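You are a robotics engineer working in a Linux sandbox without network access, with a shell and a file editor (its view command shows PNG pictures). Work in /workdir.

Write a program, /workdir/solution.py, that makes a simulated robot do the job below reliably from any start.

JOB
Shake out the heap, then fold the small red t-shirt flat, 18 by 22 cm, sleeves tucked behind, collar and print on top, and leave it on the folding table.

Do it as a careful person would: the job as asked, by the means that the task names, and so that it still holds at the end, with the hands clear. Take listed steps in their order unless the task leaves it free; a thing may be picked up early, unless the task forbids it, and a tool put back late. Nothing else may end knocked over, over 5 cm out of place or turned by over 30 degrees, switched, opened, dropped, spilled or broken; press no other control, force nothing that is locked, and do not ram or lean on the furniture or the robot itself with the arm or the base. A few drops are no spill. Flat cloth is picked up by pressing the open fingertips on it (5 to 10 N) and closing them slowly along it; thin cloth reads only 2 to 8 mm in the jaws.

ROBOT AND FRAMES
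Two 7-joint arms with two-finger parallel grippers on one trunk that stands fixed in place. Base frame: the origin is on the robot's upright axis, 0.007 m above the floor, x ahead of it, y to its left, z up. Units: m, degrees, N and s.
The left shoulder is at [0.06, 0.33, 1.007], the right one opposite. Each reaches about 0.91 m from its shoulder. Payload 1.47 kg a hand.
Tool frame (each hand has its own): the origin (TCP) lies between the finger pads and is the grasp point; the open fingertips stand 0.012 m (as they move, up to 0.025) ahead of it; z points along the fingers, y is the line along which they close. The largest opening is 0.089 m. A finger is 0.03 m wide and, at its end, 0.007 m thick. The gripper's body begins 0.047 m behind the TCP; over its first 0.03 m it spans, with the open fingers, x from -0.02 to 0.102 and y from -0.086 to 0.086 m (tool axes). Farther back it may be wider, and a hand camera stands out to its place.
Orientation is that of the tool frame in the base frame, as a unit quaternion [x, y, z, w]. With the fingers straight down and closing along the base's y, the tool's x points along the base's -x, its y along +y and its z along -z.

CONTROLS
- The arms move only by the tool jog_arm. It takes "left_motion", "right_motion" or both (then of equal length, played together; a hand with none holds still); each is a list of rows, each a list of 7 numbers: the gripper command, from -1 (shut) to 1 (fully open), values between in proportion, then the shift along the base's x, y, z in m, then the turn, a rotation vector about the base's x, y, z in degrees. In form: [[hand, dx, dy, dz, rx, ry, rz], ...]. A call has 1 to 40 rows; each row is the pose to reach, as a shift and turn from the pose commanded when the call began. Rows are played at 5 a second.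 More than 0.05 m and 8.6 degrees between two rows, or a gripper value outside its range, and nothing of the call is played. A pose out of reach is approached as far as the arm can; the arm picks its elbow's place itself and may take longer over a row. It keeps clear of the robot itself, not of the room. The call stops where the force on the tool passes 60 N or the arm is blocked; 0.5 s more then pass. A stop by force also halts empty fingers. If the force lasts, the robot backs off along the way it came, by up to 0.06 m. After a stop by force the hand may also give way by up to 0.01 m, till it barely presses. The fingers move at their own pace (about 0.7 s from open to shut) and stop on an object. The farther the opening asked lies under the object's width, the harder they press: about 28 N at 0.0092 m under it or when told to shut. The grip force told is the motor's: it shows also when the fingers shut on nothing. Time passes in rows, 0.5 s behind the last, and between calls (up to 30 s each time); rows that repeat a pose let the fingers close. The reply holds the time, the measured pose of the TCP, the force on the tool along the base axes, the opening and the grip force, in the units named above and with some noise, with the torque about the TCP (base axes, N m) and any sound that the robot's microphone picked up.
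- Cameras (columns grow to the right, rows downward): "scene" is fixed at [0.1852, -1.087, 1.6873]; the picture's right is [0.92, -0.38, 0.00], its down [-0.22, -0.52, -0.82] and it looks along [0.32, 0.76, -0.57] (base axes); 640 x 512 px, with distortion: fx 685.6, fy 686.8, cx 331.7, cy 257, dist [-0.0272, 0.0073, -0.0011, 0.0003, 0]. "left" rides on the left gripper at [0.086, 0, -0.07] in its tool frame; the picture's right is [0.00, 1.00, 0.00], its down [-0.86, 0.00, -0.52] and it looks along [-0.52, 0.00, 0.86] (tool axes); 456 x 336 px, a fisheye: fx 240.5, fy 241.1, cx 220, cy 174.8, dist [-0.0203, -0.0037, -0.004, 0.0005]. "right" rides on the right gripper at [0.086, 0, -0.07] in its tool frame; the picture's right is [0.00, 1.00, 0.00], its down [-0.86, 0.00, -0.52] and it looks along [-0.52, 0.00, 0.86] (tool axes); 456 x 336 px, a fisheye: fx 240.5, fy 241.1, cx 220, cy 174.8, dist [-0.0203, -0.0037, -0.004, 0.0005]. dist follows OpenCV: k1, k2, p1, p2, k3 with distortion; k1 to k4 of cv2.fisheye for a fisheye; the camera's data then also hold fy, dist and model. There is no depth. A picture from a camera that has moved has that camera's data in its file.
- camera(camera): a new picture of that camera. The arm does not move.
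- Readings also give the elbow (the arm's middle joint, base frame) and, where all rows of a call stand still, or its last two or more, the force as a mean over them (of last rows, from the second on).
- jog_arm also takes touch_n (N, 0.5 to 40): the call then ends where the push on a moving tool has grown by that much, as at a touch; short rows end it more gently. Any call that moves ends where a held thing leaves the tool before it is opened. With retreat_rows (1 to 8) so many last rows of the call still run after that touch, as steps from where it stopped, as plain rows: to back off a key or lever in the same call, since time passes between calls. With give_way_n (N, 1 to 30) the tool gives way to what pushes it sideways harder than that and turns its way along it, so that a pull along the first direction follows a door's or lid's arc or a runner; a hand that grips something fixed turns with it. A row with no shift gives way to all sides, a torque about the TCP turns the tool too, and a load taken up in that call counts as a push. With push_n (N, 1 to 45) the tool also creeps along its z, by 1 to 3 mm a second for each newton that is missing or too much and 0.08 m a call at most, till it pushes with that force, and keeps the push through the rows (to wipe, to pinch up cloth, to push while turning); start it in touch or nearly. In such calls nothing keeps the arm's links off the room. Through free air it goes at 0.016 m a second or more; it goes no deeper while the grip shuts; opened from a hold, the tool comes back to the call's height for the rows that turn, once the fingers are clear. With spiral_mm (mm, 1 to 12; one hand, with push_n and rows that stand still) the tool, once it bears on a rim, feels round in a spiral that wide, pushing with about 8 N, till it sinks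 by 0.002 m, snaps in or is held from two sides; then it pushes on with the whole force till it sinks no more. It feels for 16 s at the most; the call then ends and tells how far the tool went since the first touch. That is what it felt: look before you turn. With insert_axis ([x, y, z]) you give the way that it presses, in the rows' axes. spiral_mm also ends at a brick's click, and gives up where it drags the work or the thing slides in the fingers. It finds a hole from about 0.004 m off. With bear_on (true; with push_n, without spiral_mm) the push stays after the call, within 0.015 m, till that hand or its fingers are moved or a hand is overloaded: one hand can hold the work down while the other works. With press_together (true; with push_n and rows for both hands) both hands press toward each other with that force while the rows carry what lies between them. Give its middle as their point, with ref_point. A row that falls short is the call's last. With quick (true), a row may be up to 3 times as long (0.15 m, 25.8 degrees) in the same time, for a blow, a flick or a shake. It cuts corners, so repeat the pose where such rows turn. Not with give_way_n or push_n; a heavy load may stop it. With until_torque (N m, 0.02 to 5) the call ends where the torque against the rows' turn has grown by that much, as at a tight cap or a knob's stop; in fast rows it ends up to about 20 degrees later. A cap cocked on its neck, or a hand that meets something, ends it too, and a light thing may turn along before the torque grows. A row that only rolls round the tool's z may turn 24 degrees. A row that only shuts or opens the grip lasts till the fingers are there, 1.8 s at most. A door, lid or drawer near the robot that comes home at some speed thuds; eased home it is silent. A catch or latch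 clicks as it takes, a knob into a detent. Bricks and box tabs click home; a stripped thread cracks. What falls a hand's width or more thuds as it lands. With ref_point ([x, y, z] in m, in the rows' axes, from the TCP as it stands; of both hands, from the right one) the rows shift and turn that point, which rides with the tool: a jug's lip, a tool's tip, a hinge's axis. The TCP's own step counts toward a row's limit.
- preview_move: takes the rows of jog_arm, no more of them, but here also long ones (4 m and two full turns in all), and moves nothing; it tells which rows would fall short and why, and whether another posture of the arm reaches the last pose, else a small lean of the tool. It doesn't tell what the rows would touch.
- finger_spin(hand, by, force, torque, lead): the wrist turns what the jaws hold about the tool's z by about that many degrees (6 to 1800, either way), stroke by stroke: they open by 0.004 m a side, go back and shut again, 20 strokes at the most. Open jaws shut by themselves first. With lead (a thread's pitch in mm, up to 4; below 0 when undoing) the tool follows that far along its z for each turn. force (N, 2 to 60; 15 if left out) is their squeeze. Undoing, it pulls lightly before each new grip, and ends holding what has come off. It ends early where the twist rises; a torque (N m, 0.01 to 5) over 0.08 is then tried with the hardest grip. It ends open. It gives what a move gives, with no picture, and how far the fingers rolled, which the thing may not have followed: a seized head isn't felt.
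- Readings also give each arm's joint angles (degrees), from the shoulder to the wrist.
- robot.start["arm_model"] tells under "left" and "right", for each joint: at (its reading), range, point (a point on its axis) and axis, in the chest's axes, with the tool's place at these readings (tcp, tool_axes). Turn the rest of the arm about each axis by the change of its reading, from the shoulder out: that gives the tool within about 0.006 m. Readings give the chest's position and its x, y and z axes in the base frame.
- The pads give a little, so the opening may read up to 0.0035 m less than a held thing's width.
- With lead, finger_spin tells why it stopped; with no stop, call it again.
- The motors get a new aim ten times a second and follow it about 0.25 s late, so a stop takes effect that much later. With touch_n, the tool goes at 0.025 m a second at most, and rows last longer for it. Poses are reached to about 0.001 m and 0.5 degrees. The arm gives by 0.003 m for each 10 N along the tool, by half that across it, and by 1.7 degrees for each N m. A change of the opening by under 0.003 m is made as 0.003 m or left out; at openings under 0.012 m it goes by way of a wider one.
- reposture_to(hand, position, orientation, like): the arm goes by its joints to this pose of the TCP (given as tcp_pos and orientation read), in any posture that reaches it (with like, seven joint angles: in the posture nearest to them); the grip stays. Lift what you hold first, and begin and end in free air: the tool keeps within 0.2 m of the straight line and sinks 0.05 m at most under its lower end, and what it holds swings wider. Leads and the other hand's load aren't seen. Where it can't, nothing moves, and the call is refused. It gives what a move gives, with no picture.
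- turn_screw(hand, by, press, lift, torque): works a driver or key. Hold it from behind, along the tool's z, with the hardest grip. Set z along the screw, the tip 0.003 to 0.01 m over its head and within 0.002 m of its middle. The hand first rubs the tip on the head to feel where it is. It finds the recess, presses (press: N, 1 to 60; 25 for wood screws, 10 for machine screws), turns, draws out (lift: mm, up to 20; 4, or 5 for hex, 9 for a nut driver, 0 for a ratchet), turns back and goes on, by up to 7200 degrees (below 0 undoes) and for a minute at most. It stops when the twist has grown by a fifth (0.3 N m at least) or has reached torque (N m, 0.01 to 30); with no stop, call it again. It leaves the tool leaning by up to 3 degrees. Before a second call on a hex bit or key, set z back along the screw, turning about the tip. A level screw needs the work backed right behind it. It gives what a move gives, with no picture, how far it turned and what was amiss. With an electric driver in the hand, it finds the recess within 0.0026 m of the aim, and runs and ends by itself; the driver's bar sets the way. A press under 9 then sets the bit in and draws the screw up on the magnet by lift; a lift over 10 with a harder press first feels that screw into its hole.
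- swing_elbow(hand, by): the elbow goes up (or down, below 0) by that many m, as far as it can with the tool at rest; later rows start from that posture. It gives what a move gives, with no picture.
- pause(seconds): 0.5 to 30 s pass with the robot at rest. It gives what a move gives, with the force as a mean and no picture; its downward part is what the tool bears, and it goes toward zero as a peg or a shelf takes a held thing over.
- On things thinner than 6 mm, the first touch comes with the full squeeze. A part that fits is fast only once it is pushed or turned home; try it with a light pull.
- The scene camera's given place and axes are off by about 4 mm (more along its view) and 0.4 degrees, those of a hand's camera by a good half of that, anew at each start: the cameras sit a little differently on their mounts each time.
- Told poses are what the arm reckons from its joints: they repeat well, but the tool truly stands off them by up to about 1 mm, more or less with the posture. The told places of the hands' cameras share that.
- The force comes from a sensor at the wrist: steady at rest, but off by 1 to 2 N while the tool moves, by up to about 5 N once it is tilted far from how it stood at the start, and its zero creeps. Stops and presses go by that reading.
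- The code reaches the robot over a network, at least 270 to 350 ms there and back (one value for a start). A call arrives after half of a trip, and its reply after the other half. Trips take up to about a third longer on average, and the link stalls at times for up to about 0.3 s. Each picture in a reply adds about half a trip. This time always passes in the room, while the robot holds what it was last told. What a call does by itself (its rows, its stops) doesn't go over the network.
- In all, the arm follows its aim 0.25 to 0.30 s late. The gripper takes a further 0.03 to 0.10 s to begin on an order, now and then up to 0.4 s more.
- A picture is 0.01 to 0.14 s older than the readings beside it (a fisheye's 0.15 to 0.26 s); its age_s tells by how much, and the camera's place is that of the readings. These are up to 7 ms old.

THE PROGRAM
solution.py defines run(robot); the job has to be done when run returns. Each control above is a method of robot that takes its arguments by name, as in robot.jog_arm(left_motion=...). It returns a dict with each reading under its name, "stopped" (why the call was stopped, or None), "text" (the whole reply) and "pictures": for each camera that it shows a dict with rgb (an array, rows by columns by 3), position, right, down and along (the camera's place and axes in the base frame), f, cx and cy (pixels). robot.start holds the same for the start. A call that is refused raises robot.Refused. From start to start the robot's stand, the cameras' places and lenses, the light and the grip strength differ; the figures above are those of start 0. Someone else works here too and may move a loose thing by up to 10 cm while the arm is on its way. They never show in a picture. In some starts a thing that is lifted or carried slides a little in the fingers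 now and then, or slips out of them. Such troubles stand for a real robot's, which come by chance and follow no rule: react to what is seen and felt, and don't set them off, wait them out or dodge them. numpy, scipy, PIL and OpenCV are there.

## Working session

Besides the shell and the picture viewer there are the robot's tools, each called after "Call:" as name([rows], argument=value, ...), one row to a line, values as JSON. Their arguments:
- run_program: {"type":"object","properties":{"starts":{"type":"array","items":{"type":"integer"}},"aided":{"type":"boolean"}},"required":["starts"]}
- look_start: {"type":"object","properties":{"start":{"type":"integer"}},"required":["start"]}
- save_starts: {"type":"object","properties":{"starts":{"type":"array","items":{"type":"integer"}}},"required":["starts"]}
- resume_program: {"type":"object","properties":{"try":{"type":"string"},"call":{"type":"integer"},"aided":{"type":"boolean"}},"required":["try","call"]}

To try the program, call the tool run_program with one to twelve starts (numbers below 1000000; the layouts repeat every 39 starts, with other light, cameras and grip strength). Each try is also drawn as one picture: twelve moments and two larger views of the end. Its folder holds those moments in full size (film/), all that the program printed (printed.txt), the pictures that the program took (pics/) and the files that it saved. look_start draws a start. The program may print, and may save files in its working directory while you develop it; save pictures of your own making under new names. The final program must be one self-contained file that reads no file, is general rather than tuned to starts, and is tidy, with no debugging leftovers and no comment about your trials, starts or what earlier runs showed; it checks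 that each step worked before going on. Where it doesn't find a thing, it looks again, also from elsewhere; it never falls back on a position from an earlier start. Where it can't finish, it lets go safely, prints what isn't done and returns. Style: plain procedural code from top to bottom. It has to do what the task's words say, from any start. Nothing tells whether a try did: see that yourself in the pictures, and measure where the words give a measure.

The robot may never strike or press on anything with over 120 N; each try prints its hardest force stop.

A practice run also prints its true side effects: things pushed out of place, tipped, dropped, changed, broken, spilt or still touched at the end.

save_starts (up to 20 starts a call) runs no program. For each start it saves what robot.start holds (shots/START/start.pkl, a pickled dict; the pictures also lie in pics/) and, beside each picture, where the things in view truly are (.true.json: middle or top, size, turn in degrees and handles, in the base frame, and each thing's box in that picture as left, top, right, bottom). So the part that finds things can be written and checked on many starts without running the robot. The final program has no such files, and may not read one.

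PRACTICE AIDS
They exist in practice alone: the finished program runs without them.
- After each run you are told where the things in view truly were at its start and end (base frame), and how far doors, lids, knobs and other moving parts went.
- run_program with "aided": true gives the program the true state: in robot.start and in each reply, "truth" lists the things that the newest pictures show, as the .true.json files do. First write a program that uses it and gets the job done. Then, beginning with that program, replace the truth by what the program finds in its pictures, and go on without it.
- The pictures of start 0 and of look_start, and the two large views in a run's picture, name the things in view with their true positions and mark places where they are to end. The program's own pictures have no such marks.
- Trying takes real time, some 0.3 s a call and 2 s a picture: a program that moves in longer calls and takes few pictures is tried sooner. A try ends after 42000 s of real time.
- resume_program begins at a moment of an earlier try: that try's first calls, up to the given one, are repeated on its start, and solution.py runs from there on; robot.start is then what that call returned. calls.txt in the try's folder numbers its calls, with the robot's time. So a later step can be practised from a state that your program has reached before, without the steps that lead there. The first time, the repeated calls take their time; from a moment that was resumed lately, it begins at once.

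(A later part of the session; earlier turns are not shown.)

View /workdir/pics/a.png

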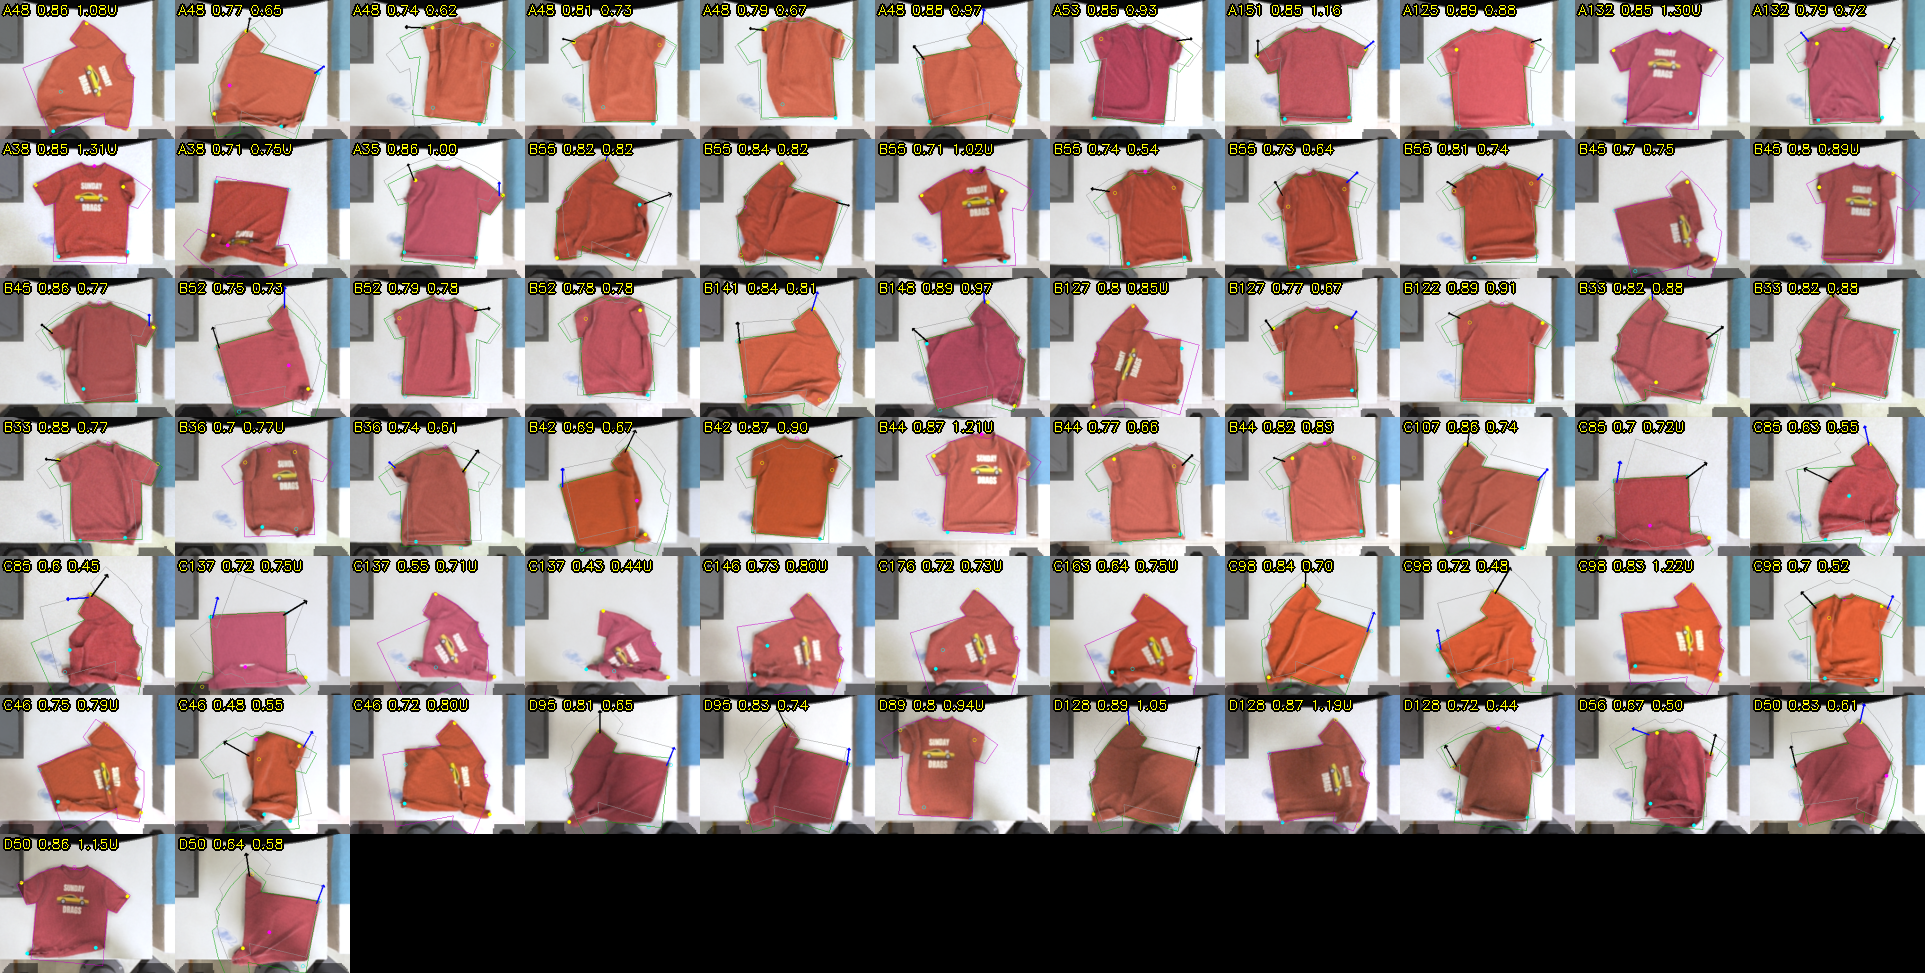

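```bash
cd /workdir/dev; ls; wc parts/*; cat parts/40_shaking.py
```

```text
brief.py
cache.py
chain.py
chain2.py
chain3.py
chain4.py
dv.py
e0.py
e1.py
e10.py
e11.py
e12.py
e13.py
e14.py
e15.py
e16.py
e17.py
e18.py
e19.py
e2.py
e20.py
e3.py
e4.py
e5.py
e6.py
e7.py
e8.py
e9.py
ew.py
ew2.py
fake.py
feas.py
fres.py
fv.py
fw.py
hem.pk
kb.py
kb.sh
kb2.py
kin.py
last.py
matplotlib_free.py
mk.py
mkset.py
mont.py
p1.py
p2.py
p3.py
p4.py
p5.py
packs.py
parts
parts_v1
parts_v10
parts_v11
parts_v2
parts_v3
parts_v4
parts_v5
parts_v6
parts_v7
parts_v8
parts_v9
pk2.py
pk3.py
pk4.py
rec.py
seq.py
sinfo.py
sq2.py
sq3.py
st.py
strip.py
sub.py
t1.py
t10.py
t11.py
t12.py
t13.py
t14.py
t15.py
t16.py
t17.py
t18.py
t19.py
t2.py
t20.py
t21.py
t22.py
t23.py
t24.py
t25.py
t26.py
t27.py
t28.py
t29.py
t3.py
t30.py
t31.py
t32.py
t33.py
t34.py
t35.py
t36.py
t37.py
t38.py
t39.py
t4.py
t40.py
t40.txt
t41.py
t42.py
t43.py
t44.py
t45.py
t5.py
t50.py
t51.py
t52.py
t53.py
t54.py
t6.py
t60.py
t61.py
t62.py
t63.py
t64.py
t7.py
t70.py
t71.py
t72.py
t73.py
t74.py
t75.py
t76.py
t77.py
t8.py
t80.py
t81.py
t82.py
t83.py
t84.py
t85.py
t86.py
t87.py
t88.py
t89.py
t9.py
t90.py
t91.py
t92.py
t93.py
t94.py
t95.py
t96.py
tops.py
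tp.py
util.py
views.pk
vw.py
world.py
wt.sh
xdev.py
xexp.py
xlib.py
  371  1975 15869 parts/10_motion.py
  164   996  7614 parts/20_vision.py
   88   690  5465 parts/22_table.py
  123   768  6265 parts/25_shirt.py
  263  1623 13200 parts/30_handling.py
  414  2897 21905 parts/40_shaking.py
  304  2312 17792 parts/50_folding.py
  103   497  4323 parts/60_main.py
 1830 11758 92433 total


# ---------------------------------------------------------------- shaking out

HEM_CORNERS = np.multiply(HALF_CUT["hem"], [[1, 1], [1, -1]])
OUTWARD_STROKES = {hand: np.array([-0.025, 0.035 * SIDE[hand]]) for hand in HANDS}


def shake_rows(hands, begin, stroke):
    middle = np.mean([begin[hand]["point"] for hand in hands], axis=0)
    steps = [{hand: (middle + 0.96 * (begin[hand]["point"] - middle) - drop * UP, None, None) for hand in hands}
             for drop in (stroke, 0, stroke, 0, 0)]
    return plan(together(*steps), begin, **FASTEST)


def shake(hands):
    """Jerk the hanging shirt up and down."""
    rows = first(shake_rows(hands, posture(), stroke) for stroke in (0.13, 0.08, 0.04, 0.0))
    perform(rows, "shake the shirt", quick=True)
    check_hold(hands)


def trail_rows(hand, begin):
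    """Rows that hang the shirt from one hand, and rows that then draw it along the table toward the far arm."""
    held, side = begin[hand]["point"], SIDE[rig["far"]]
    lift = at(held[:2] - 0.03 * heading(outward(hand, held)), max(held[2], 0.15))
    for half, z, toward, x in itertools.product((0.23, 0.15), (0.54, 0.45), (side, -side), (-0.07, -0.1)):
        ys = np.array([0.03 - half, 0.11 - half, half]) * toward - 0.05
        poses = [(point, relaxed(hand, point), None) for point in np.column_stack([[x] * 3, ys, [z, z - 0.09, 0.045]])]
        up = plan({hand: [(lift, None, None, 2), poses[0]]}, begin, **BRISK)
        out = up and plan({hand: poses[1:]}, up[-1], **BRISK)
        if out and shake_rows([hand], up[-1], 0.08):
            return up, out
    return None, None


def leave_drawn_out(hand, rows):
    """Let go at the end of a draw. The shirt's trailing end, which hung lowest, is the one to take next."""
    way = unit((rows[-1][hand]["point"] - rows[0][hand]["point"])[:2])
    rig.update(tried=[], draws=rig["draws"] + 1, promising=-way, thrown=None)
    let_go([hand], {hand: 0.04 * way})


def shake_by_one_hand(hand):
    up, out = trail_rows(hand, posture())
    perform(up, "lift the shirt", quick=True)
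    shake([hand])
    perform(out, "draw the shirt out", quick=True)
    leave_drawn_out(hand, out)


def span_of(state):
    """The line from the right hand to the left: its middle, the way it faces and its length."""
    left, right = state["left"]["point"][:2], state["right"]["point"][:2]
    return (left + right) / 2, wrap(bearing(left - right) - 90), np.linalg.norm(left - right)


def yaw_of(tool):
    """The side that the camera would be on if the fingers were swung straight down."""
    return np.degrees(np.arctan2(tool[1, 0] + tool[0, 1], tool[0, 0] - tool[1, 1]))


def both_hands(begin, middle, facing, gap, z):
    """Waypoints at the ends of a level line; the hands turn along with it as far as is easy."""
    step = {}
    for hand in HANDS:
        point = at(middle + SIDE[hand] * gap / 2 * heading(facing + 90), z)
        yaw = yaw_of(begin[hand]["tool"]) + facing - span_of(begin)[1]
        yaw = outward(hand, point) + np.clip(wrap(yaw - outward(hand, point)), -75, 75)
        step[hand] = point, relaxed(hand, point, yaw), None
    return step


def stretch_rows(begin, gap):
    middle, facing, _ = span_of(begin)
    return plan(together(both_hands(begin, middle, facing, gap, begin["left"]["point"][2])), begin, step=0.01)


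def hoist_rows(begin):
    """Rows that lift two pinches and turn the shirt to hang along the table's front, with room to stretch it."""
    middle, facing, gap = span_of(begin)
    goals = (-0.11, -0.06), (-0.14, -0.02), (-0.13, -0.1), (-0.2, -0.06), (-0.08, -0.14)
    for lead, goal in itertools.product((0.0, 0.2), goals):
        steps = [both_hands(begin, middle + max(share, lead) * (goal - middle), (1 - share) * facing, gap,
                            0.13 + 0.3 * share ** 0.6) for share in np.linspace(0, 1, 3 + int(abs(facing) / 25))]
        rows = plan(together(*steps), begin, **BRISK)
        if rows and stretch_rows(rows[-1], 0.52):
            return rows
    return None


def stretch():
    """Draw the hands apart until the cloth between them is just taut."""
    perform(first(stretch_rows(posture(), gap) for gap in (0.52, 0.48, 0.42)), "stretch the shirt", touch_n=3)
    check_hold(HANDS)


def fling_rows(begin, end, travel, depth, backswing):
    """Rows to the start of a swing, and the swing that throws the shirt out and lays it down."""
    gap = span_of(begin)[2] - 0.008
    ahead = np.minimum([0.24] * 6 + [0.23, 0.17, 0.11, 0.06, 0], travel)
    ahead[:3] -= backswing * np.array([1, 1, 0.55])
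    heights = 0.04 + np.array([0.39, 0.41, 0.38, 0.32, 0.43, 0.36, 0.22, 0.11, 0.05, 0.01, 0]) * min(1, depth / 0.38)
    steps = [both_hands(begin, end + [x, 0], 0, gap, z) for x, z in zip(ahead, heights)]
    ready = plan(together(both_hands(begin, end + [travel - 0.4 * backswing, 0], 0, gap, heights[0])), begin, **BRISK)
    swing = ready and plan(together(*steps), ready[-1], **FASTEST)
    return (ready, swing) if swing and len(swing) == len(steps) else None


def awkwardness(places):
    """How far these places lie beyond where the hands can pinch: over the table's end or by the towel warmer."""
    beyond = np.maximum(-0.31 - places[:, 1], places[:, 1] - np.interp(places[:, 0], [-0.1, 0], [0.2, 0.12]))
    return 100 * (beyond.clip(0) ** 2).sum()


def lay_sites(gap, depth, xs, wanted):
    """Where the hands may end a throw and how far they travel back in it, best first.

    The `wanted` points of the hanging shirt should land where they are easy to pinch."""
    half, sites = np.array([0, gap / 2]), []
    for x, y, travel in itertools.product(xs, np.arange(-0.2, 0.08, 0.01), np.arange(0, 0.25, 0.02)):
        end = np.array([x, y])
        if all(np.linalg.norm(at(end + [travel, 0] + SIDE[hand] * half, min(depth + 0.09, 0.47)) - shoulder(hand)) < 0.89
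               for hand in HANDS):
            cost = awkwardness(end + np.vstack([wanted, half, -half])) - travel - 0.7 * x - 0.1 * SIDE[rig["far"]] * y
            sites.append((cost, end, travel))
    return [site[1:] for site in sorted(sites, key=lambda site: site[0])]


def hung(grips, points):
    """Points of the cut when the shirt hangs from two grips: how far below them and to the left of their middle."""
    along = unit(grips[0] - grips[1])
    below = across(along) * np.sign(([0.22, 0.0] - grips[0]) @ across(along) + 1e-9)
    return (points - (grips[0] + grips[1]) / 2) @ np.column_stack([below, along])


def slide_rows(x):
    """Rows that shift both hands toward the wall, just over the table, with the shirt's edge between them."""
    begin = posture()
    middle, facing, gap = span_of(begin)
    steps = [both_hands(begin, middle + (shift, 0), facing, gap, 0.042) for shift in (x / 2, x)]
    return plan(together(*steps), begin, margin=0.004)


def make_sure_it_landed():
    """If none of the thrown shirt is seen beyond the hands, draw it further onto the table, lest it slide off."""
    x, landed = span_of(posture())[0][0], np.zeros_like(ON_TABLE)
    for camera in ("scene", *HANDS):
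        landed |= shirt_cells(photograph(camera)) & ON_TABLE & (MAP[..., 0] > x + 0.06)
        if area_of(landed) > 0.012:
            return
    log("short landing", area_of(landed))
    inward = np.arange(-0.06 - x, 0.02, -0.02)
    if len(inward):
        perform(first(slide_rows(shift) for shift in inward), "get the shirt onto the table")


def thrown_lie(grips):
    """How the shirt would lie if it were spread out ahead of the hands, which hold these points of the cut."""
    face_up = ([0.22, 0.0] - grips[0]) @ across(grips[0] - grips[1]) > 0
    left, right = grips * [1, -1 if face_up else 1]
    middle, facing, _ = span_of(posture())
    angle = facing + 90 - bearing(left - right)
    return {"hem": middle - spun((left + right) / 2, angle), "angle": angle, "size": 1.0, "face_up": face_up}


def shake_by_both_hands(grips, may_keep):
    """Lift, stretch and shake the pinched shirt and throw it out flat; `grips` are the held points of the cut, if known.

    A shirt thrown by unknown or opposite corners lands doubled; then the far hand may keep its hold for the next throw."""
    perform(hoist_rows(posture()), "lift the shirt", quick=True)
    check_hold(HANDS)
    stretch()
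    shake(HANDS)
    stretch()
    gap = span_of(posture())[2]
    known = grips is not None and abs(np.linalg.norm(grips[0] - grips[1]) - gap) < 0.08
    by_hem = known and grips[:, 0].min() < 0.12
    by_edge = hung(grips, CUT)[:, 0].min() > -0.07 if known else gap < 0.39
    by_sleeves = not by_hem and not by_edge and (known or not may_keep)
    to_front = by_edge or by_sleeves and far_reach(0.12, 0.155) < 0.87
    last = by_hem and by_edge and not thrown_lie(grips)["face_up"]
    if known:
        depth, wanted = max(hung(grips, CUT)[:, 0].max(), 0.27), hung(grips, CUT if last else HEM_CORNERS)
    else:
        depth, wanted = np.interp(gap, [0.38, 0.46], [0.38, 0.29]), [(0.25, 0.2), (0.25, -0.2)]
    sites = lay_sites(gap, depth, (-0.125, -0.14) if to_front else (-0.115,), wanted)
    throws = (fling_rows(posture(), *site, depth, backswing)
              for some in (sites[:12], sites[12:]) for backswing in (0.22, 0.14, 0.05) for site in some)
    ready, swing = first(throws) or (None, None)
    perform(ready, "carry the shirt", quick=True)
    perform(swing, "lay the shirt out", quick=True)
    log("laid", gap, known, last, span_of(swing[3])[0] - span_of(swing[-1])[0], span_of(swing[-1])[:2])
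    rows = to_front and slide_rows(-0.03)
    if rows:
        perform(rows, "draw the shirt smooth")
    make_sure_it_landed()
    rig.update(draws=0, smoothed=[], promising=np.array([-0.3, SIDE[rig["far"]]] if last else [1.0, 0.0]),
               thrown=thrown_lie(grips) if known and by_edge else None)
    let_go([rig["near"]] if may_keep and (not known or by_hem and gap > 0.46) else HANDS, OUTWARD_STROKES)


def put_down(shaking):
    """After a setback: open the hands. A shirt that is being shaken is drawn out along the table first."""
    keeper = first(hand for hand in (rig["near"], rig["far"]) if shaking and holds(hand) and tcp_of(hand)[2] > 0.08)
    others = [hand for hand in HANDS if hand != keeper and rig["grip"][hand] < 0.9]
    if others:
        play(leaving_rows(others))
    if keeper:
        rows = first(route({OTHER[keeper]: pose}) for pose in parking_poses(OTHER[keeper]))
        if rows:
            play(rows, quick=True)
        up, out = trail_rows(keeper, posture())
        if up:
            play(up + out, quick=True)
            return leave_drawn_out(keeper, out)
        low = at(np.clip(tcp_of(keeper)[:2], (-0.08, -0.2), (0.1, 0.05)), 0.06)
        rows = plan({keeper: [(low, relaxed(keeper, low), None)]}, margin=0.0)
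        if rows:
            play(rows, quick=True)
        play(leaving_rows([keeper]))


def crowding(left, right):
    """0 where both hands can pinch at these points with ease, up to 1 where they hardly can, more where not."""
    shares = np.linspace(0, 1, 12)[:, None]
    arms = [point + shares * (shoulder(hand)[:2] - point) for hand, point in zip(HANDS, (left, right))]
    reach = max(np.linalg.norm(arm[0] - arm[-1]) for arm in arms)
    apart = np.linalg.norm(arms[0][:, None] - arms[1], axis=2)
    passing = min(apart[-1].min(), apart[:, -1].min())
    warmer = np.linalg.norm(np.maximum([0.05, 0.21] - np.vstack(arms), 0), axis=1).min()
    crossed = abs(wrap(bearing(left - right) - 90 + rig["yaw"]))
    return max(0, (reach - 0.82) / 0.05, (0.15 - apart.min()) / 0.16, (0.21 - passing) / 0.09, (0.12 - warmer) / 0.05,
               (crossed - 70) / 50)


def far_reach(x, aside):
    """How far it is from the far shoulder to a place of a thrown shirt, `aside` of its middle toward the far arm."""
    return np.linalg.norm([x, SIDE[rig["far"]] * aside - 0.07] - shoulder(rig["far"])[:2])


def throws_needed(grips):
    """About how many throws have to follow one by these grips, until the shirt lies flat on its face.

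    It lands so when each hand holds the hem's corner of its own side, and sideways when thrown by the side that belongs
    to the near hand. Other throws are of use if they put a corner of the hem where the far hand can take it."""
    side = SIDE[rig["far"]]
    (far_at_hem, near_at_hem), (far_y, near_y) = (grips[:, 0] < 0.12)[::int(side)], side * grips[::int(side), 1]
    crossing = np.interp(far_reach(-0.125, -0.16), [0.78, 0.82, 0.86, 0.92], [0, 0.8, 1.3, 3])
    gets_ahead = far_reach(0.12, 0.155) < 0.85
    if far_at_hem and near_at_hem:
        off = np.linalg.norm(HEM_CORNERS[:, None] - grips, axis=2).min(0).max()
        return min(4 * off, 0.6) + (0 if far_y > near_y else 1.1 + crossing)
    if not far_at_hem and not near_at_hem:
        if abs(far_y - near_y) < 0.36:
            return 4.2
        return (1.1 if gets_ahead else 2.7) if far_y > near_y else (2.6 if gets_ahead else 3.7)
    if far_y * near_y < 0.015:
        return 2.9 if far_at_hem else 4.0 + 0.4 * crossing
    overhang = -6 * hung(grips, CUT)[:, 0].min()
    if far_at_hem:
        return overhang + (1.4 if far_y > 0 else 0.75 + 1.3 * max(crossing - 1, 0))
    return overhang + (0.8 + crossing if far_y > 0 else 2.5 + 1.6 * crossing)


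def corner_spots(view, lie):
    """Places to pinch at the corners of the lying shirt, with the point of the cut there and a measure of doubt.

    What the far hand still holds is among them, and is surer than any new pinch."""
    spots, mirror = [], [1, -1 if lie["face_up"] else 1]
    for corner, inward, bend in corners_of(view["shirt"]):
        grip = on_cut(lie, corner)
        near = np.linalg.norm(lie["rim"] - corner, axis=1) < 0.05
        doubt = 0.4 * (1 - lie["match"][near].mean()) + 4 * min(SPREAD[0].query(grip)[0], 0.1) if lie["sure"] else 0
        depth = np.interp(bend, [45, 65], [0.018, 0.009]) if lie["sure"] or not rig["draws"] else 0.018
        point = np.maximum(corner + depth * inward, SAFELY_ON)
        if view["shirt"][cell_of(point)]:
            spots.append({"point": point, "closing": bearing(inward), "opening": 0.04, "held": False,
                          "grip": on_cut(lie, point) * mirror, "doubt": doubt + max(0, 1 - bend / 70)})
    if holds(rig["far"]):
        point = tcp_of(rig["far"])[:2]
        grip = on_cut(lie, point) * mirror
        for corner in HEM_CORNERS:
            grip = 0.96 * corner if np.linalg.norm(grip - corner) < 0.11 else grip
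        spots = [spot for spot in spots if np.linalg.norm(spot["point"] - point) > 0.17]
        spots.append({"point": point, "held": True, "grip": grip, "doubt": -0.8})
    return spots


def making_way(begin, spot):
    """Rows that carry the near hand's pinch round to where it lets the far hand take and lift its spot."""
    near, far = rig["near"], rig["far"]
    held = begin[near]["point"][:2]
    start = bearing(held - spot["point"])
    radius = np.clip(0.85 * np.linalg.norm(held - spot["point"]), 0.22, 0.3)
    for angle in sorted(SIDE[near] * np.array([-20, 10, 40, 70, 95]), key=lambda angle: abs(angle - start)):
        arc = [at(spot["point"] + radius * heading(angle), 0.11) for angle in np.linspace(start, angle, 4)[1:]]
        if arc[-1][1] > RIGHT - 0.08 and crowding(**{near: arc[-1][:2], far: spot["point"]}) < 0.6:
            rows = plan({near: [(at(held - 0.01 * heading(outward(near, held)), 0.07), None, None)]
                         + [(point, relaxed(near, point), None) for point in arc]}, begin, step=0.06, swing=20)
            if rows and (hoist_rows(rows[-1]) if spot["held"] else approach({far: spot}, hoist_rows, rows[-1], tries=4)):
                return rows
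    return None


def pinch_pair(view, pair):
    """Pinch two corners, at once or one after the other; False, with nothing moved, if neither can be done."""
    near, far, closing = rig["near"], rig["far"], bearing(pair["left"]["point"] - pair["right"]["point"])
    pair = {hand: {**pair[hand], "closing": closing} for hand in HANDS}
    free = {hand: spot for hand, spot in pair.items() if not spot["held"]}
    way = crowding(pair["left"]["point"], pair["right"]["point"]) < 1 and approach(free, hoist_rows)
    if way:
        pinch(view, free, way)
        return True
    way = approach({near: pair[near]}, lambda state: making_way(state, pair[far]), tries=2)
    if way:
        pinch(view, {near: pair[near]}, way)
        perform(making_way(posture(), pair[far]), "make way for the other hand", quick=True)
        if far in free:
            pinch(view, {far: pair[far]}, approach({far: pair[far]}, hoist_rows))
    return bool(way)


def passing_rows(begin, goal):
    """Rows that carry the near hand's pinch round the towel warmer and set it down."""
    near, held = rig["near"], begin[rig["near"]]["point"][:2]
    lift = at(held - 0.02 * heading(outward(near, held)), 0.08)
    ways = ([np.array([x, 0.08, 0.12]), at(goal - [0, 0.05], 0.09), at(goal, 0.04)] for x in (-0.02, -0.07))
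    return first(plan({near: [(lift, None, None, 2)] + [(point, relaxed(near, point), None) for point in way]}, begin,
                      step=0.06, swing=20) for way in ways)


def pass_corner(view, pair):
    """Like pinch_pair, for a hem at the back: the near hand first lays the far hand's corner down beside the shirt."""
    near, far = rig["near"], rig["far"]
    goal = np.array([-0.1, max(MAP[view["shirt"]][:, 1].max() + 0.05, 0.22)])
    way = approach({near: pair[far]}, lambda state: passing_rows(state, goal), tries=4)
    log("pass", goal, bool(way) or rig["why"])
    if not way:
        return False
    pinch(view, {near: pair[far]}, way)
    perform(passing_rows(posture(), goal), "pass a corner over", quick=True)
    let_go([near], {near: np.array([-0.01, 0.04])})
    view = look(0)
    spots = corner_spots(view, {**recognise(view), "sure": False})
    passed = min(spots, key=lambda spot: np.linalg.norm(spot["point"] - goal), default=None)
    others = [spot for spot in spots if 0.2 < np.linalg.norm(spot["point"] - passed["point"]) < 0.36]
    rearmost = max(others, key=lambda spot: spot["point"][0] - 0.1 * spot["doubt"], default=None)
    if not rearmost or not pinch_pair(view, {far: passed, near: rearmost}):
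        raise Hindered("lost track of the hem")
    return True


def pair_cost(left, right, sure):
    """The lower, the sooner a throw by these two spots leads to the shirt lying flat; infinite if it is of no use.

    Of a shirt whose cut can't be made out, the ends of a long draw are worth a throw, and so is a corner that has
    fallen forward from between two such ends."""
    apart = np.linalg.norm(left["point"] - right["point"])
    cost = left["doubt"] + right["doubt"] + 0.4 * min(1, crowding(left["point"], right["point"]))
    if sure and apart > 0.17:
        grips = np.array([left["grip"], right["grip"]])
        repeats = sum(np.abs(grips - earlier).max() < 0.08 for earlier in rig["tried"][-4:])
        return cost + throws_needed(grips) + 0.3 * repeats ** 2
    if rig["draws"] and apart > max(0.43 - 0.06 * rig["draws"], 0.25):
        return cost - 4 * apart
    held, free = (left, right) if left["held"] else (right, left)
    forward = free["point"][0] - held["point"][0]
    if held["held"] and forward > 0.1 + 0.25 * free["doubt"] and free["doubt"] < 0.25 and 0.18 < apart < 0.45:
        return cost + 5 - 2 * forward
    return np.inf


def draw_cost(spot, middle, sure):
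    """The like for drawing the shirt out by one spot, which then ends up in the far hand."""
    if sure and spot["grip"][0] < 0.06:
        return spot["doubt"] + 4.1 - 0.4 * np.sign(SIDE[rig["far"]] * spot["grip"][1]) - 0.15 * len(rig["tried"])
    return spot["doubt"] + 5.6 - 4 * (spot["point"] - middle) @ rig["promising"]


def shake_out(view, lie):
    """One round of shaking, by the most promising corners that the hands can take.

    A shapeless shirt is hung from one corner and drawn out long; after that it is thrown by two corners."""
    near, far, spots = rig["near"], rig["far"], corner_spots(view, lie)
    middle = MAP[view["shirt"]].mean(0)
    options = [(draw_cost(spot, middle, lie["sure"]), [spot]) for spot in spots if not spot["held"]]
    pairs = itertools.product(*[[spot for spot in spots if (hand == far if spot["held"] else pinch_tools(hand, spot))]
                                for hand in HANDS])
    options += [(pair_cost(left, right, lie["sure"]), [left, right]) for left, right in pairs]
    hem = [spot for corner in HEM_CORNERS for spot in spots
           if np.linalg.norm(spot["grip"] - corner) < 0.03 and spot["point"][0] > 0.03]
    if lie["sure"] and len(hem) == 2 and far == "left":  # only on the left does the table go on beside the shirt
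        options.append((pair_cost(*hem, True) + 0.9, hem))
    options.sort(key=lambda option: option[0] + rig["luck"].random() * (0.1 + 0.5 * rig["setbacks"]))
    for cost, chosen in options:
        if cost == np.inf or holds(far) and (cost > options[0][0] + 0.8 or not any(spot["held"] for spot in chosen)):
            break
        if len(chosen) == 2:
            pair = dict(zip(HANDS, chosen))
            grips = np.array([spot["grip"] for spot in chosen]) if lie["sure"] else None
            log("pair", cost, chosen[0]["point"], chosen[1]["point"], grips, "held" * bool(holds(far)))
            if pinch_pair(view, pair) or chosen is hem and pass_corner(view, pair):
                rig["tried"] += [grips] * lie["sure"]
                return shake_by_both_hands(grips, not any(spot["held"] for spot in chosen))
        else:
            way = approach({near: chosen[0]}, lambda state: trail_rows(near, state)[1], tries=4)
            log("single", cost, chosen[0]["point"], bool(way))
            if way:
                pinch(view, {near: chosen[0]}, way)
                return shake_by_one_hand(near)
    if not holds(far):
        raise Hindered("found no corner of the shirt within reach")
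    return let_go([far], OUTWARD_STROKES)
```

```bash
cd /workdir/dev; cat parts/60_main.py; cat parts/25_shirt.py
```

```text
# ---------------------------------------------------------------- the job

ROBOT_TIME, REAL_TIME = 3600, 30000


def time_used():
    """The share of the time allowed for the job that has passed, by the robot's clock or by the real one."""
    return max((rig["now"]["t"] - rig["start"]["t"]) / ROBOT_TIME, (time.time() - rig["began"]) / REAL_TIME)


def fresh_attempt(side):
    """The state in which the work on a heap begins; its first corner is sought at the back and toward `side`."""
    rig.update(tried=[], draws=0, thrown=None, promising=np.array([0.7, side]))
    return {"throws": 0, "lie": None, "flaps": 0, "drags": 0, "halved": False, "patted": False}


def next_step(attempt):
    """Look at the shirt and do what is due; True once it is folded as asked. Raises Spoilt if it has to be redone."""
    lie = attempt["lie"]
    view = look(placed(lie, [0.1 if attempt["halved"] else 0.21, 0])[1] if lie else -0.07)
    lenience = min(1.4 * time_used(), 1)

    # Shake it out until it lies flat on its face.
    if not lie:
        lie = recognise(view, rig["thrown"])
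        log("lie", lie["score"], lie["sure"], "up" if lie["face_up"] else "down", wrap(lie["angle"]), lie["hem"], lie["size"], "area", area_of(view["shirt"]))
        if smooth_out(view, lie):
            return False
        if holds(rig["far"]) or not (attempt["throws"] and ready_to_fold(view, lie, lenience)):
            shake_out(view, lie)
            attempt["throws"] += 1
            return False

    # Pat the finished fold flat and check it.
    if attempt["halved"] and not attempt["patted"]:
        attempt["patted"] = True
        for along in (0.07, 0.02, -0.03, -0.075):
            pat(MAP[view["shirt"]].mean(0) + along * heading(lie["angle"]), lie["angle"] + 90)
        return False
    if attempt["halved"]:
        flaw = flaw_of(view, lie, lenience)
        if flaw:
            raise Spoilt(flaw)
        return True

    # Fold the sleeves and sides onto the back.
    lie = attempt["lie"] = tracked(view, lie)
    if not lie:
        raise Spoilt("the shirt lost its shape")
    flaps = flap_spots(view, lie)
    if flaps and attempt["flaps"] < 7:
        fold_flap(view, lie, flaps[0])
        attempt["flaps"] += 1
        return False

    # Fold the collar's end over onto the hem's, after turning the strip to where both hands can do so.
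    lie = attempt["lie"] = strip_lie(view, lie)
    length, width = box_round(outline(view["shirt"]), lie["angle"])[2]
    log("strip", width, length, lie)
    if abs(width - WIDTH) > 0.035 + 0.012 * lenience or length < 0.37 or attempt["drags"] > 3:
        raise Spoilt("the sides are not folded in evenly")
    rises = (0.01, 0.19, 0.233)
    attempt["halved"] = fold_in_half(view, lie, rises if attempt["drags"] else rises[:1])
    if not attempt["halved"]:
        attempt["lie"] = swivel(view, lie, rises)
        attempt["drags"] += 1
    return False


def shake_out_and_fold():
    """Work step by step, starting over from the shaking when a fold is spoilt."""
    attempt = fresh_attempt(0)
    while attempt["lie"] or time_used() < 1:
        try:
            if next_step(attempt):
                return
            rig["setbacks"] = 0
        except Hindered as trouble:
            log("HINDERED", *str(trouble).split(), rig["why"])
            put_down(not attempt["lie"])
            rig["setbacks"] += 1
            start_over = attempt["lie"] and (isinstance(trouble, Spoilt) or rig["setbacks"] > 4)
            if rig["setbacks"] > 10 or start_over and time_used() > 0.85:
                raise
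            if start_over:
                attempt, rig["setbacks"] = fresh_attempt(SIDE[rig["far"]]), 0
    raise Hindered("it would not come to lie flat")


def run(robot):
    rig.update(robot=robot, start=robot.start, now=robot.start, grip=dict.fromkeys(HANDS, WIDE), setbacks=0,
               began=time.time(), luck=np.random.default_rng(0))
    try:
        find_table()
        shake_out_and_fold()
        print("The shirt is shaken out and folded, and lies on the table with its collar and print on top.")
    except (Hindered, robot.Refused) as trouble:
        for hand in HANDS:
            if rig["grip"][hand] == SHUT:
                play(leaving_rows([hand]))
        print(f"Not done: the shirt is not folded as asked ({trouble}).")


# ---------------------------------------------------------------- recognising the shirt

# The shirt's cut as it lies face down: x from the hem to the collar, y to the wearer's left.
LENGTH = 0.42
WIDTH, HEIGHT = 0.18, 0.22
HALF_CUT = {"hem": (0.0, 0.155), "armpit": (0.247, 0.152), "cuff": (0.233, 0.196), "sleeve": (0.315, 0.246),
            "shoulder": (0.378, 0.15), "collar": (LENGTH, 0.048), "neck": (0.404, 0.026)}
CUT = np.vstack([np.array(list(HALF_CUT.values())) * [1, -1], list(HALF_CUT.values())[::-1]])
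STRIP = np.array([(0, -1), (0.4, -1), (LENGTH, -0.53), (LENGTH, 0.53), (0.4, 1), (0, 1)]) * [1, WIDTH / 2]
PRINT_MIDDLE, PRINT_SIZE = np.array([0.287, 0.0]), np.array([0.115, 0.135])


def normals_of(rim):
    return -across(unit(np.roll(rim, -2, 0) - np.roll(rim, 2, 0)).T).T


def pattern_of(*polygons):
    rims = [evenly(polygon, 0.004) for polygon in polygons]
    return cKDTree(np.vstack(rims)), np.vstack([normals_of(rim) for rim in rims])


SPREAD, PARTLY_FOLDED = pattern_of(CUT), pattern_of(CUT, STRIP)


def spun(points, degrees):
    return np.asarray(points) @ np.array([heading(degrees), heading(degrees + 90)])


def placed(lie, points):
    """Where points of the cut are on the table when the shirt lies so."""
    return lie["hem"] + lie["size"] * spun(points, lie["angle"])


def on_cut(lie, points):
    return spun(points - lie["hem"], -lie["angle"]) / lie["size"]


def cells_within(polygon):
    corners = np.round((polygon - MAP[0, 0]) / CELL).astype(np.int32)[:, ::-1]
    return cv2.fillPoly(np.zeros(MAP.shape[:2], np.uint8), [corners], 1) > 0


def print_cells(view):
    """Cells of the shirt that show the white lettering or the yellow car."""
    green, inner = view["tone"][..., 1], morph(view["shirt"], cv2.MORPH_ERODE, 0.006) & view["seen"]
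    return inner & (green > 0.45 * np.median(green[view["shirt"]]))


def likely_lies(rim, weight, pattern, angles):
    """Placements of the cut that many stretches of a rim vote for."""
    normals, lies = normals_of(rim), []
    for angle in angles:
        mine, its = np.nonzero(normals @ spun(pattern[1], angle).T > 0.95)
        cells = np.round((rim[mine] - spun(pattern[0].data[its] - [0.24, 0], angle)) / 0.005).astype(int)
        low = cells.min(0)
        votes = np.zeros(cells.max(0) - low + 1, np.float32)
        np.add.at(votes, tuple((cells - low).T), weight[mine])
        votes = cv2.GaussianBlur(votes, (0, 0), 1.3)
        middle = (np.unravel_index(votes.argmax(), votes.shape) + low) * 0.005
        lies.append((votes.max(), {"hem": middle - 0.24 * heading(angle), "angle": angle, "size": 1.0}))
    return [lie for _, lie in sorted(lies, key=lambda option: -option[0])[:36]]


def agreement(lie, rim, pattern, slack):
    """For each rim point: how well it lies on the cut's rim, how far outside that it is, and the normal there."""
    points = on_cut(lie, rim)
    nearest = pattern[0].query(points)[1]
    offset, normals = points - pattern[0].data[nearest], pattern[1][nearest]
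    aligned = np.clip(((normals_of(points) * normals).sum(1) - 0.75) / 0.2, 0, 1)
    return aligned * np.exp(-(offset ** 2).sum(1) / (2 * slack ** 2)), (offset * normals).sum(1), normals


def refined(lie, rim, weight, pattern):
    """The lie shifted, turned and sized to fit the rim closely."""
    for slack in (0.012, 0.01, 0.008, 0.006, 0.006):
        match, outside, normals = agreement(lie, rim, pattern, slack)
        points = on_cut(lie, rim)
        slopes = np.column_stack([normals, (across(points.T).T * normals).sum(1), (points * normals).sum(1)])
        weighted = slopes.T * match * weight
        step = np.linalg.solve(weighted @ slopes + np.diag([0.3, 0.3, 0.02, 0.6]),
                               weighted @ outside + [0, 0, 0, 0.6 * (1 - lie["size"])])
        lie = {"hem": placed(lie, step[:2]), "angle": lie["angle"] + np.degrees(step[2]),
               "size": float(np.clip(lie["size"] + step[3], 0.93, 1.07))}
    return lie


def recognise(view, expected=None):
    """How the shirt's flat part lies: place, turn and size, which face is up, and how sure that is.

    `expected` is how it should lie after the last throw, if that is known."""
    rim = outline(view["shirt"])
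    weight = np.interp(rim[:, 0], [FRONT + 0.03, FRONT + 0.07], [0.25, 1.0])
    printed, best = print_cells(view), None
    for lie in likely_lies(rim, weight, SPREAD, range(0, 360, 5)) + [expected] * bool(expected):
        lie = refined(lie, rim, weight, SPREAD)
        match = agreement(lie, rim, SPREAD, 0.007)[0]
        run = ndimage.uniform_filter1d(match, 25, mode="wrap")
        stray = view["shirt"] & ~morph(cells_within(placed(lie, CUT)), cv2.MORPH_DILATE, 0.012)
        zone = cells_within(placed(lie, PRINT_MIDDLE + 0.58 * PRINT_SIZE * [(1, 1), (-1, 1), (-1, -1), (1, -1)]))
        shown, astray = (printed & zone).sum() * CELL ** 2, (printed & ~zone).sum() * CELL ** 2
        score = 0.004 * (match * run) @ weight - 12 * stray.sum() * CELL ** 2 + 40 * shown - 20 * astray
        if expected:
            off = np.linalg.norm(placed(lie, CUT) - placed(expected, CUT), axis=1).mean()
            score += np.interp(off, [0.05, 0.1, 0.25], [0.25, 0.1, -0.1])
        if best is None or score > best["score"]:
            best = {**lie, "score": score, "face_up": shown > 0.0002, "rim": rim, "match": match}
    collar_turned_down = abs(wrap(best["angle"])) > 140 and np.percentile(on_cut(best, rim)[:, 0], 97) < 0.295
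    return {**best, "face_up": best["face_up"] != collar_turned_down,
            "sure": bool(best["score"] > 0.33 and area_of(view["shirt"]) > 0.062)}


def tracked(view, earlier):
    """How the partly folded shirt lies, given roughly how it should; None if it has lost its shape."""
    rim = outline(view["shirt"])
    weight = np.ones(len(rim))
    guesses = [earlier] + likely_lies(rim, weight, PARTLY_FOLDED, earlier["angle"] + np.arange(-30, 31, 5))
    lies = [refined(lie, rim, weight, PARTLY_FOLDED) for lie in guesses]
    scores = [agreement(lie, rim, PARTLY_FOLDED, 0.014)[0].mean()
              - min(np.linalg.norm(lie["hem"] - earlier["hem"]), 0.06) for lie in lies]
    log("tracked", max(scores), lies[np.argmax(scores)])
    return lies[np.argmax(scores)] if max(scores) > 0.35 else None
```

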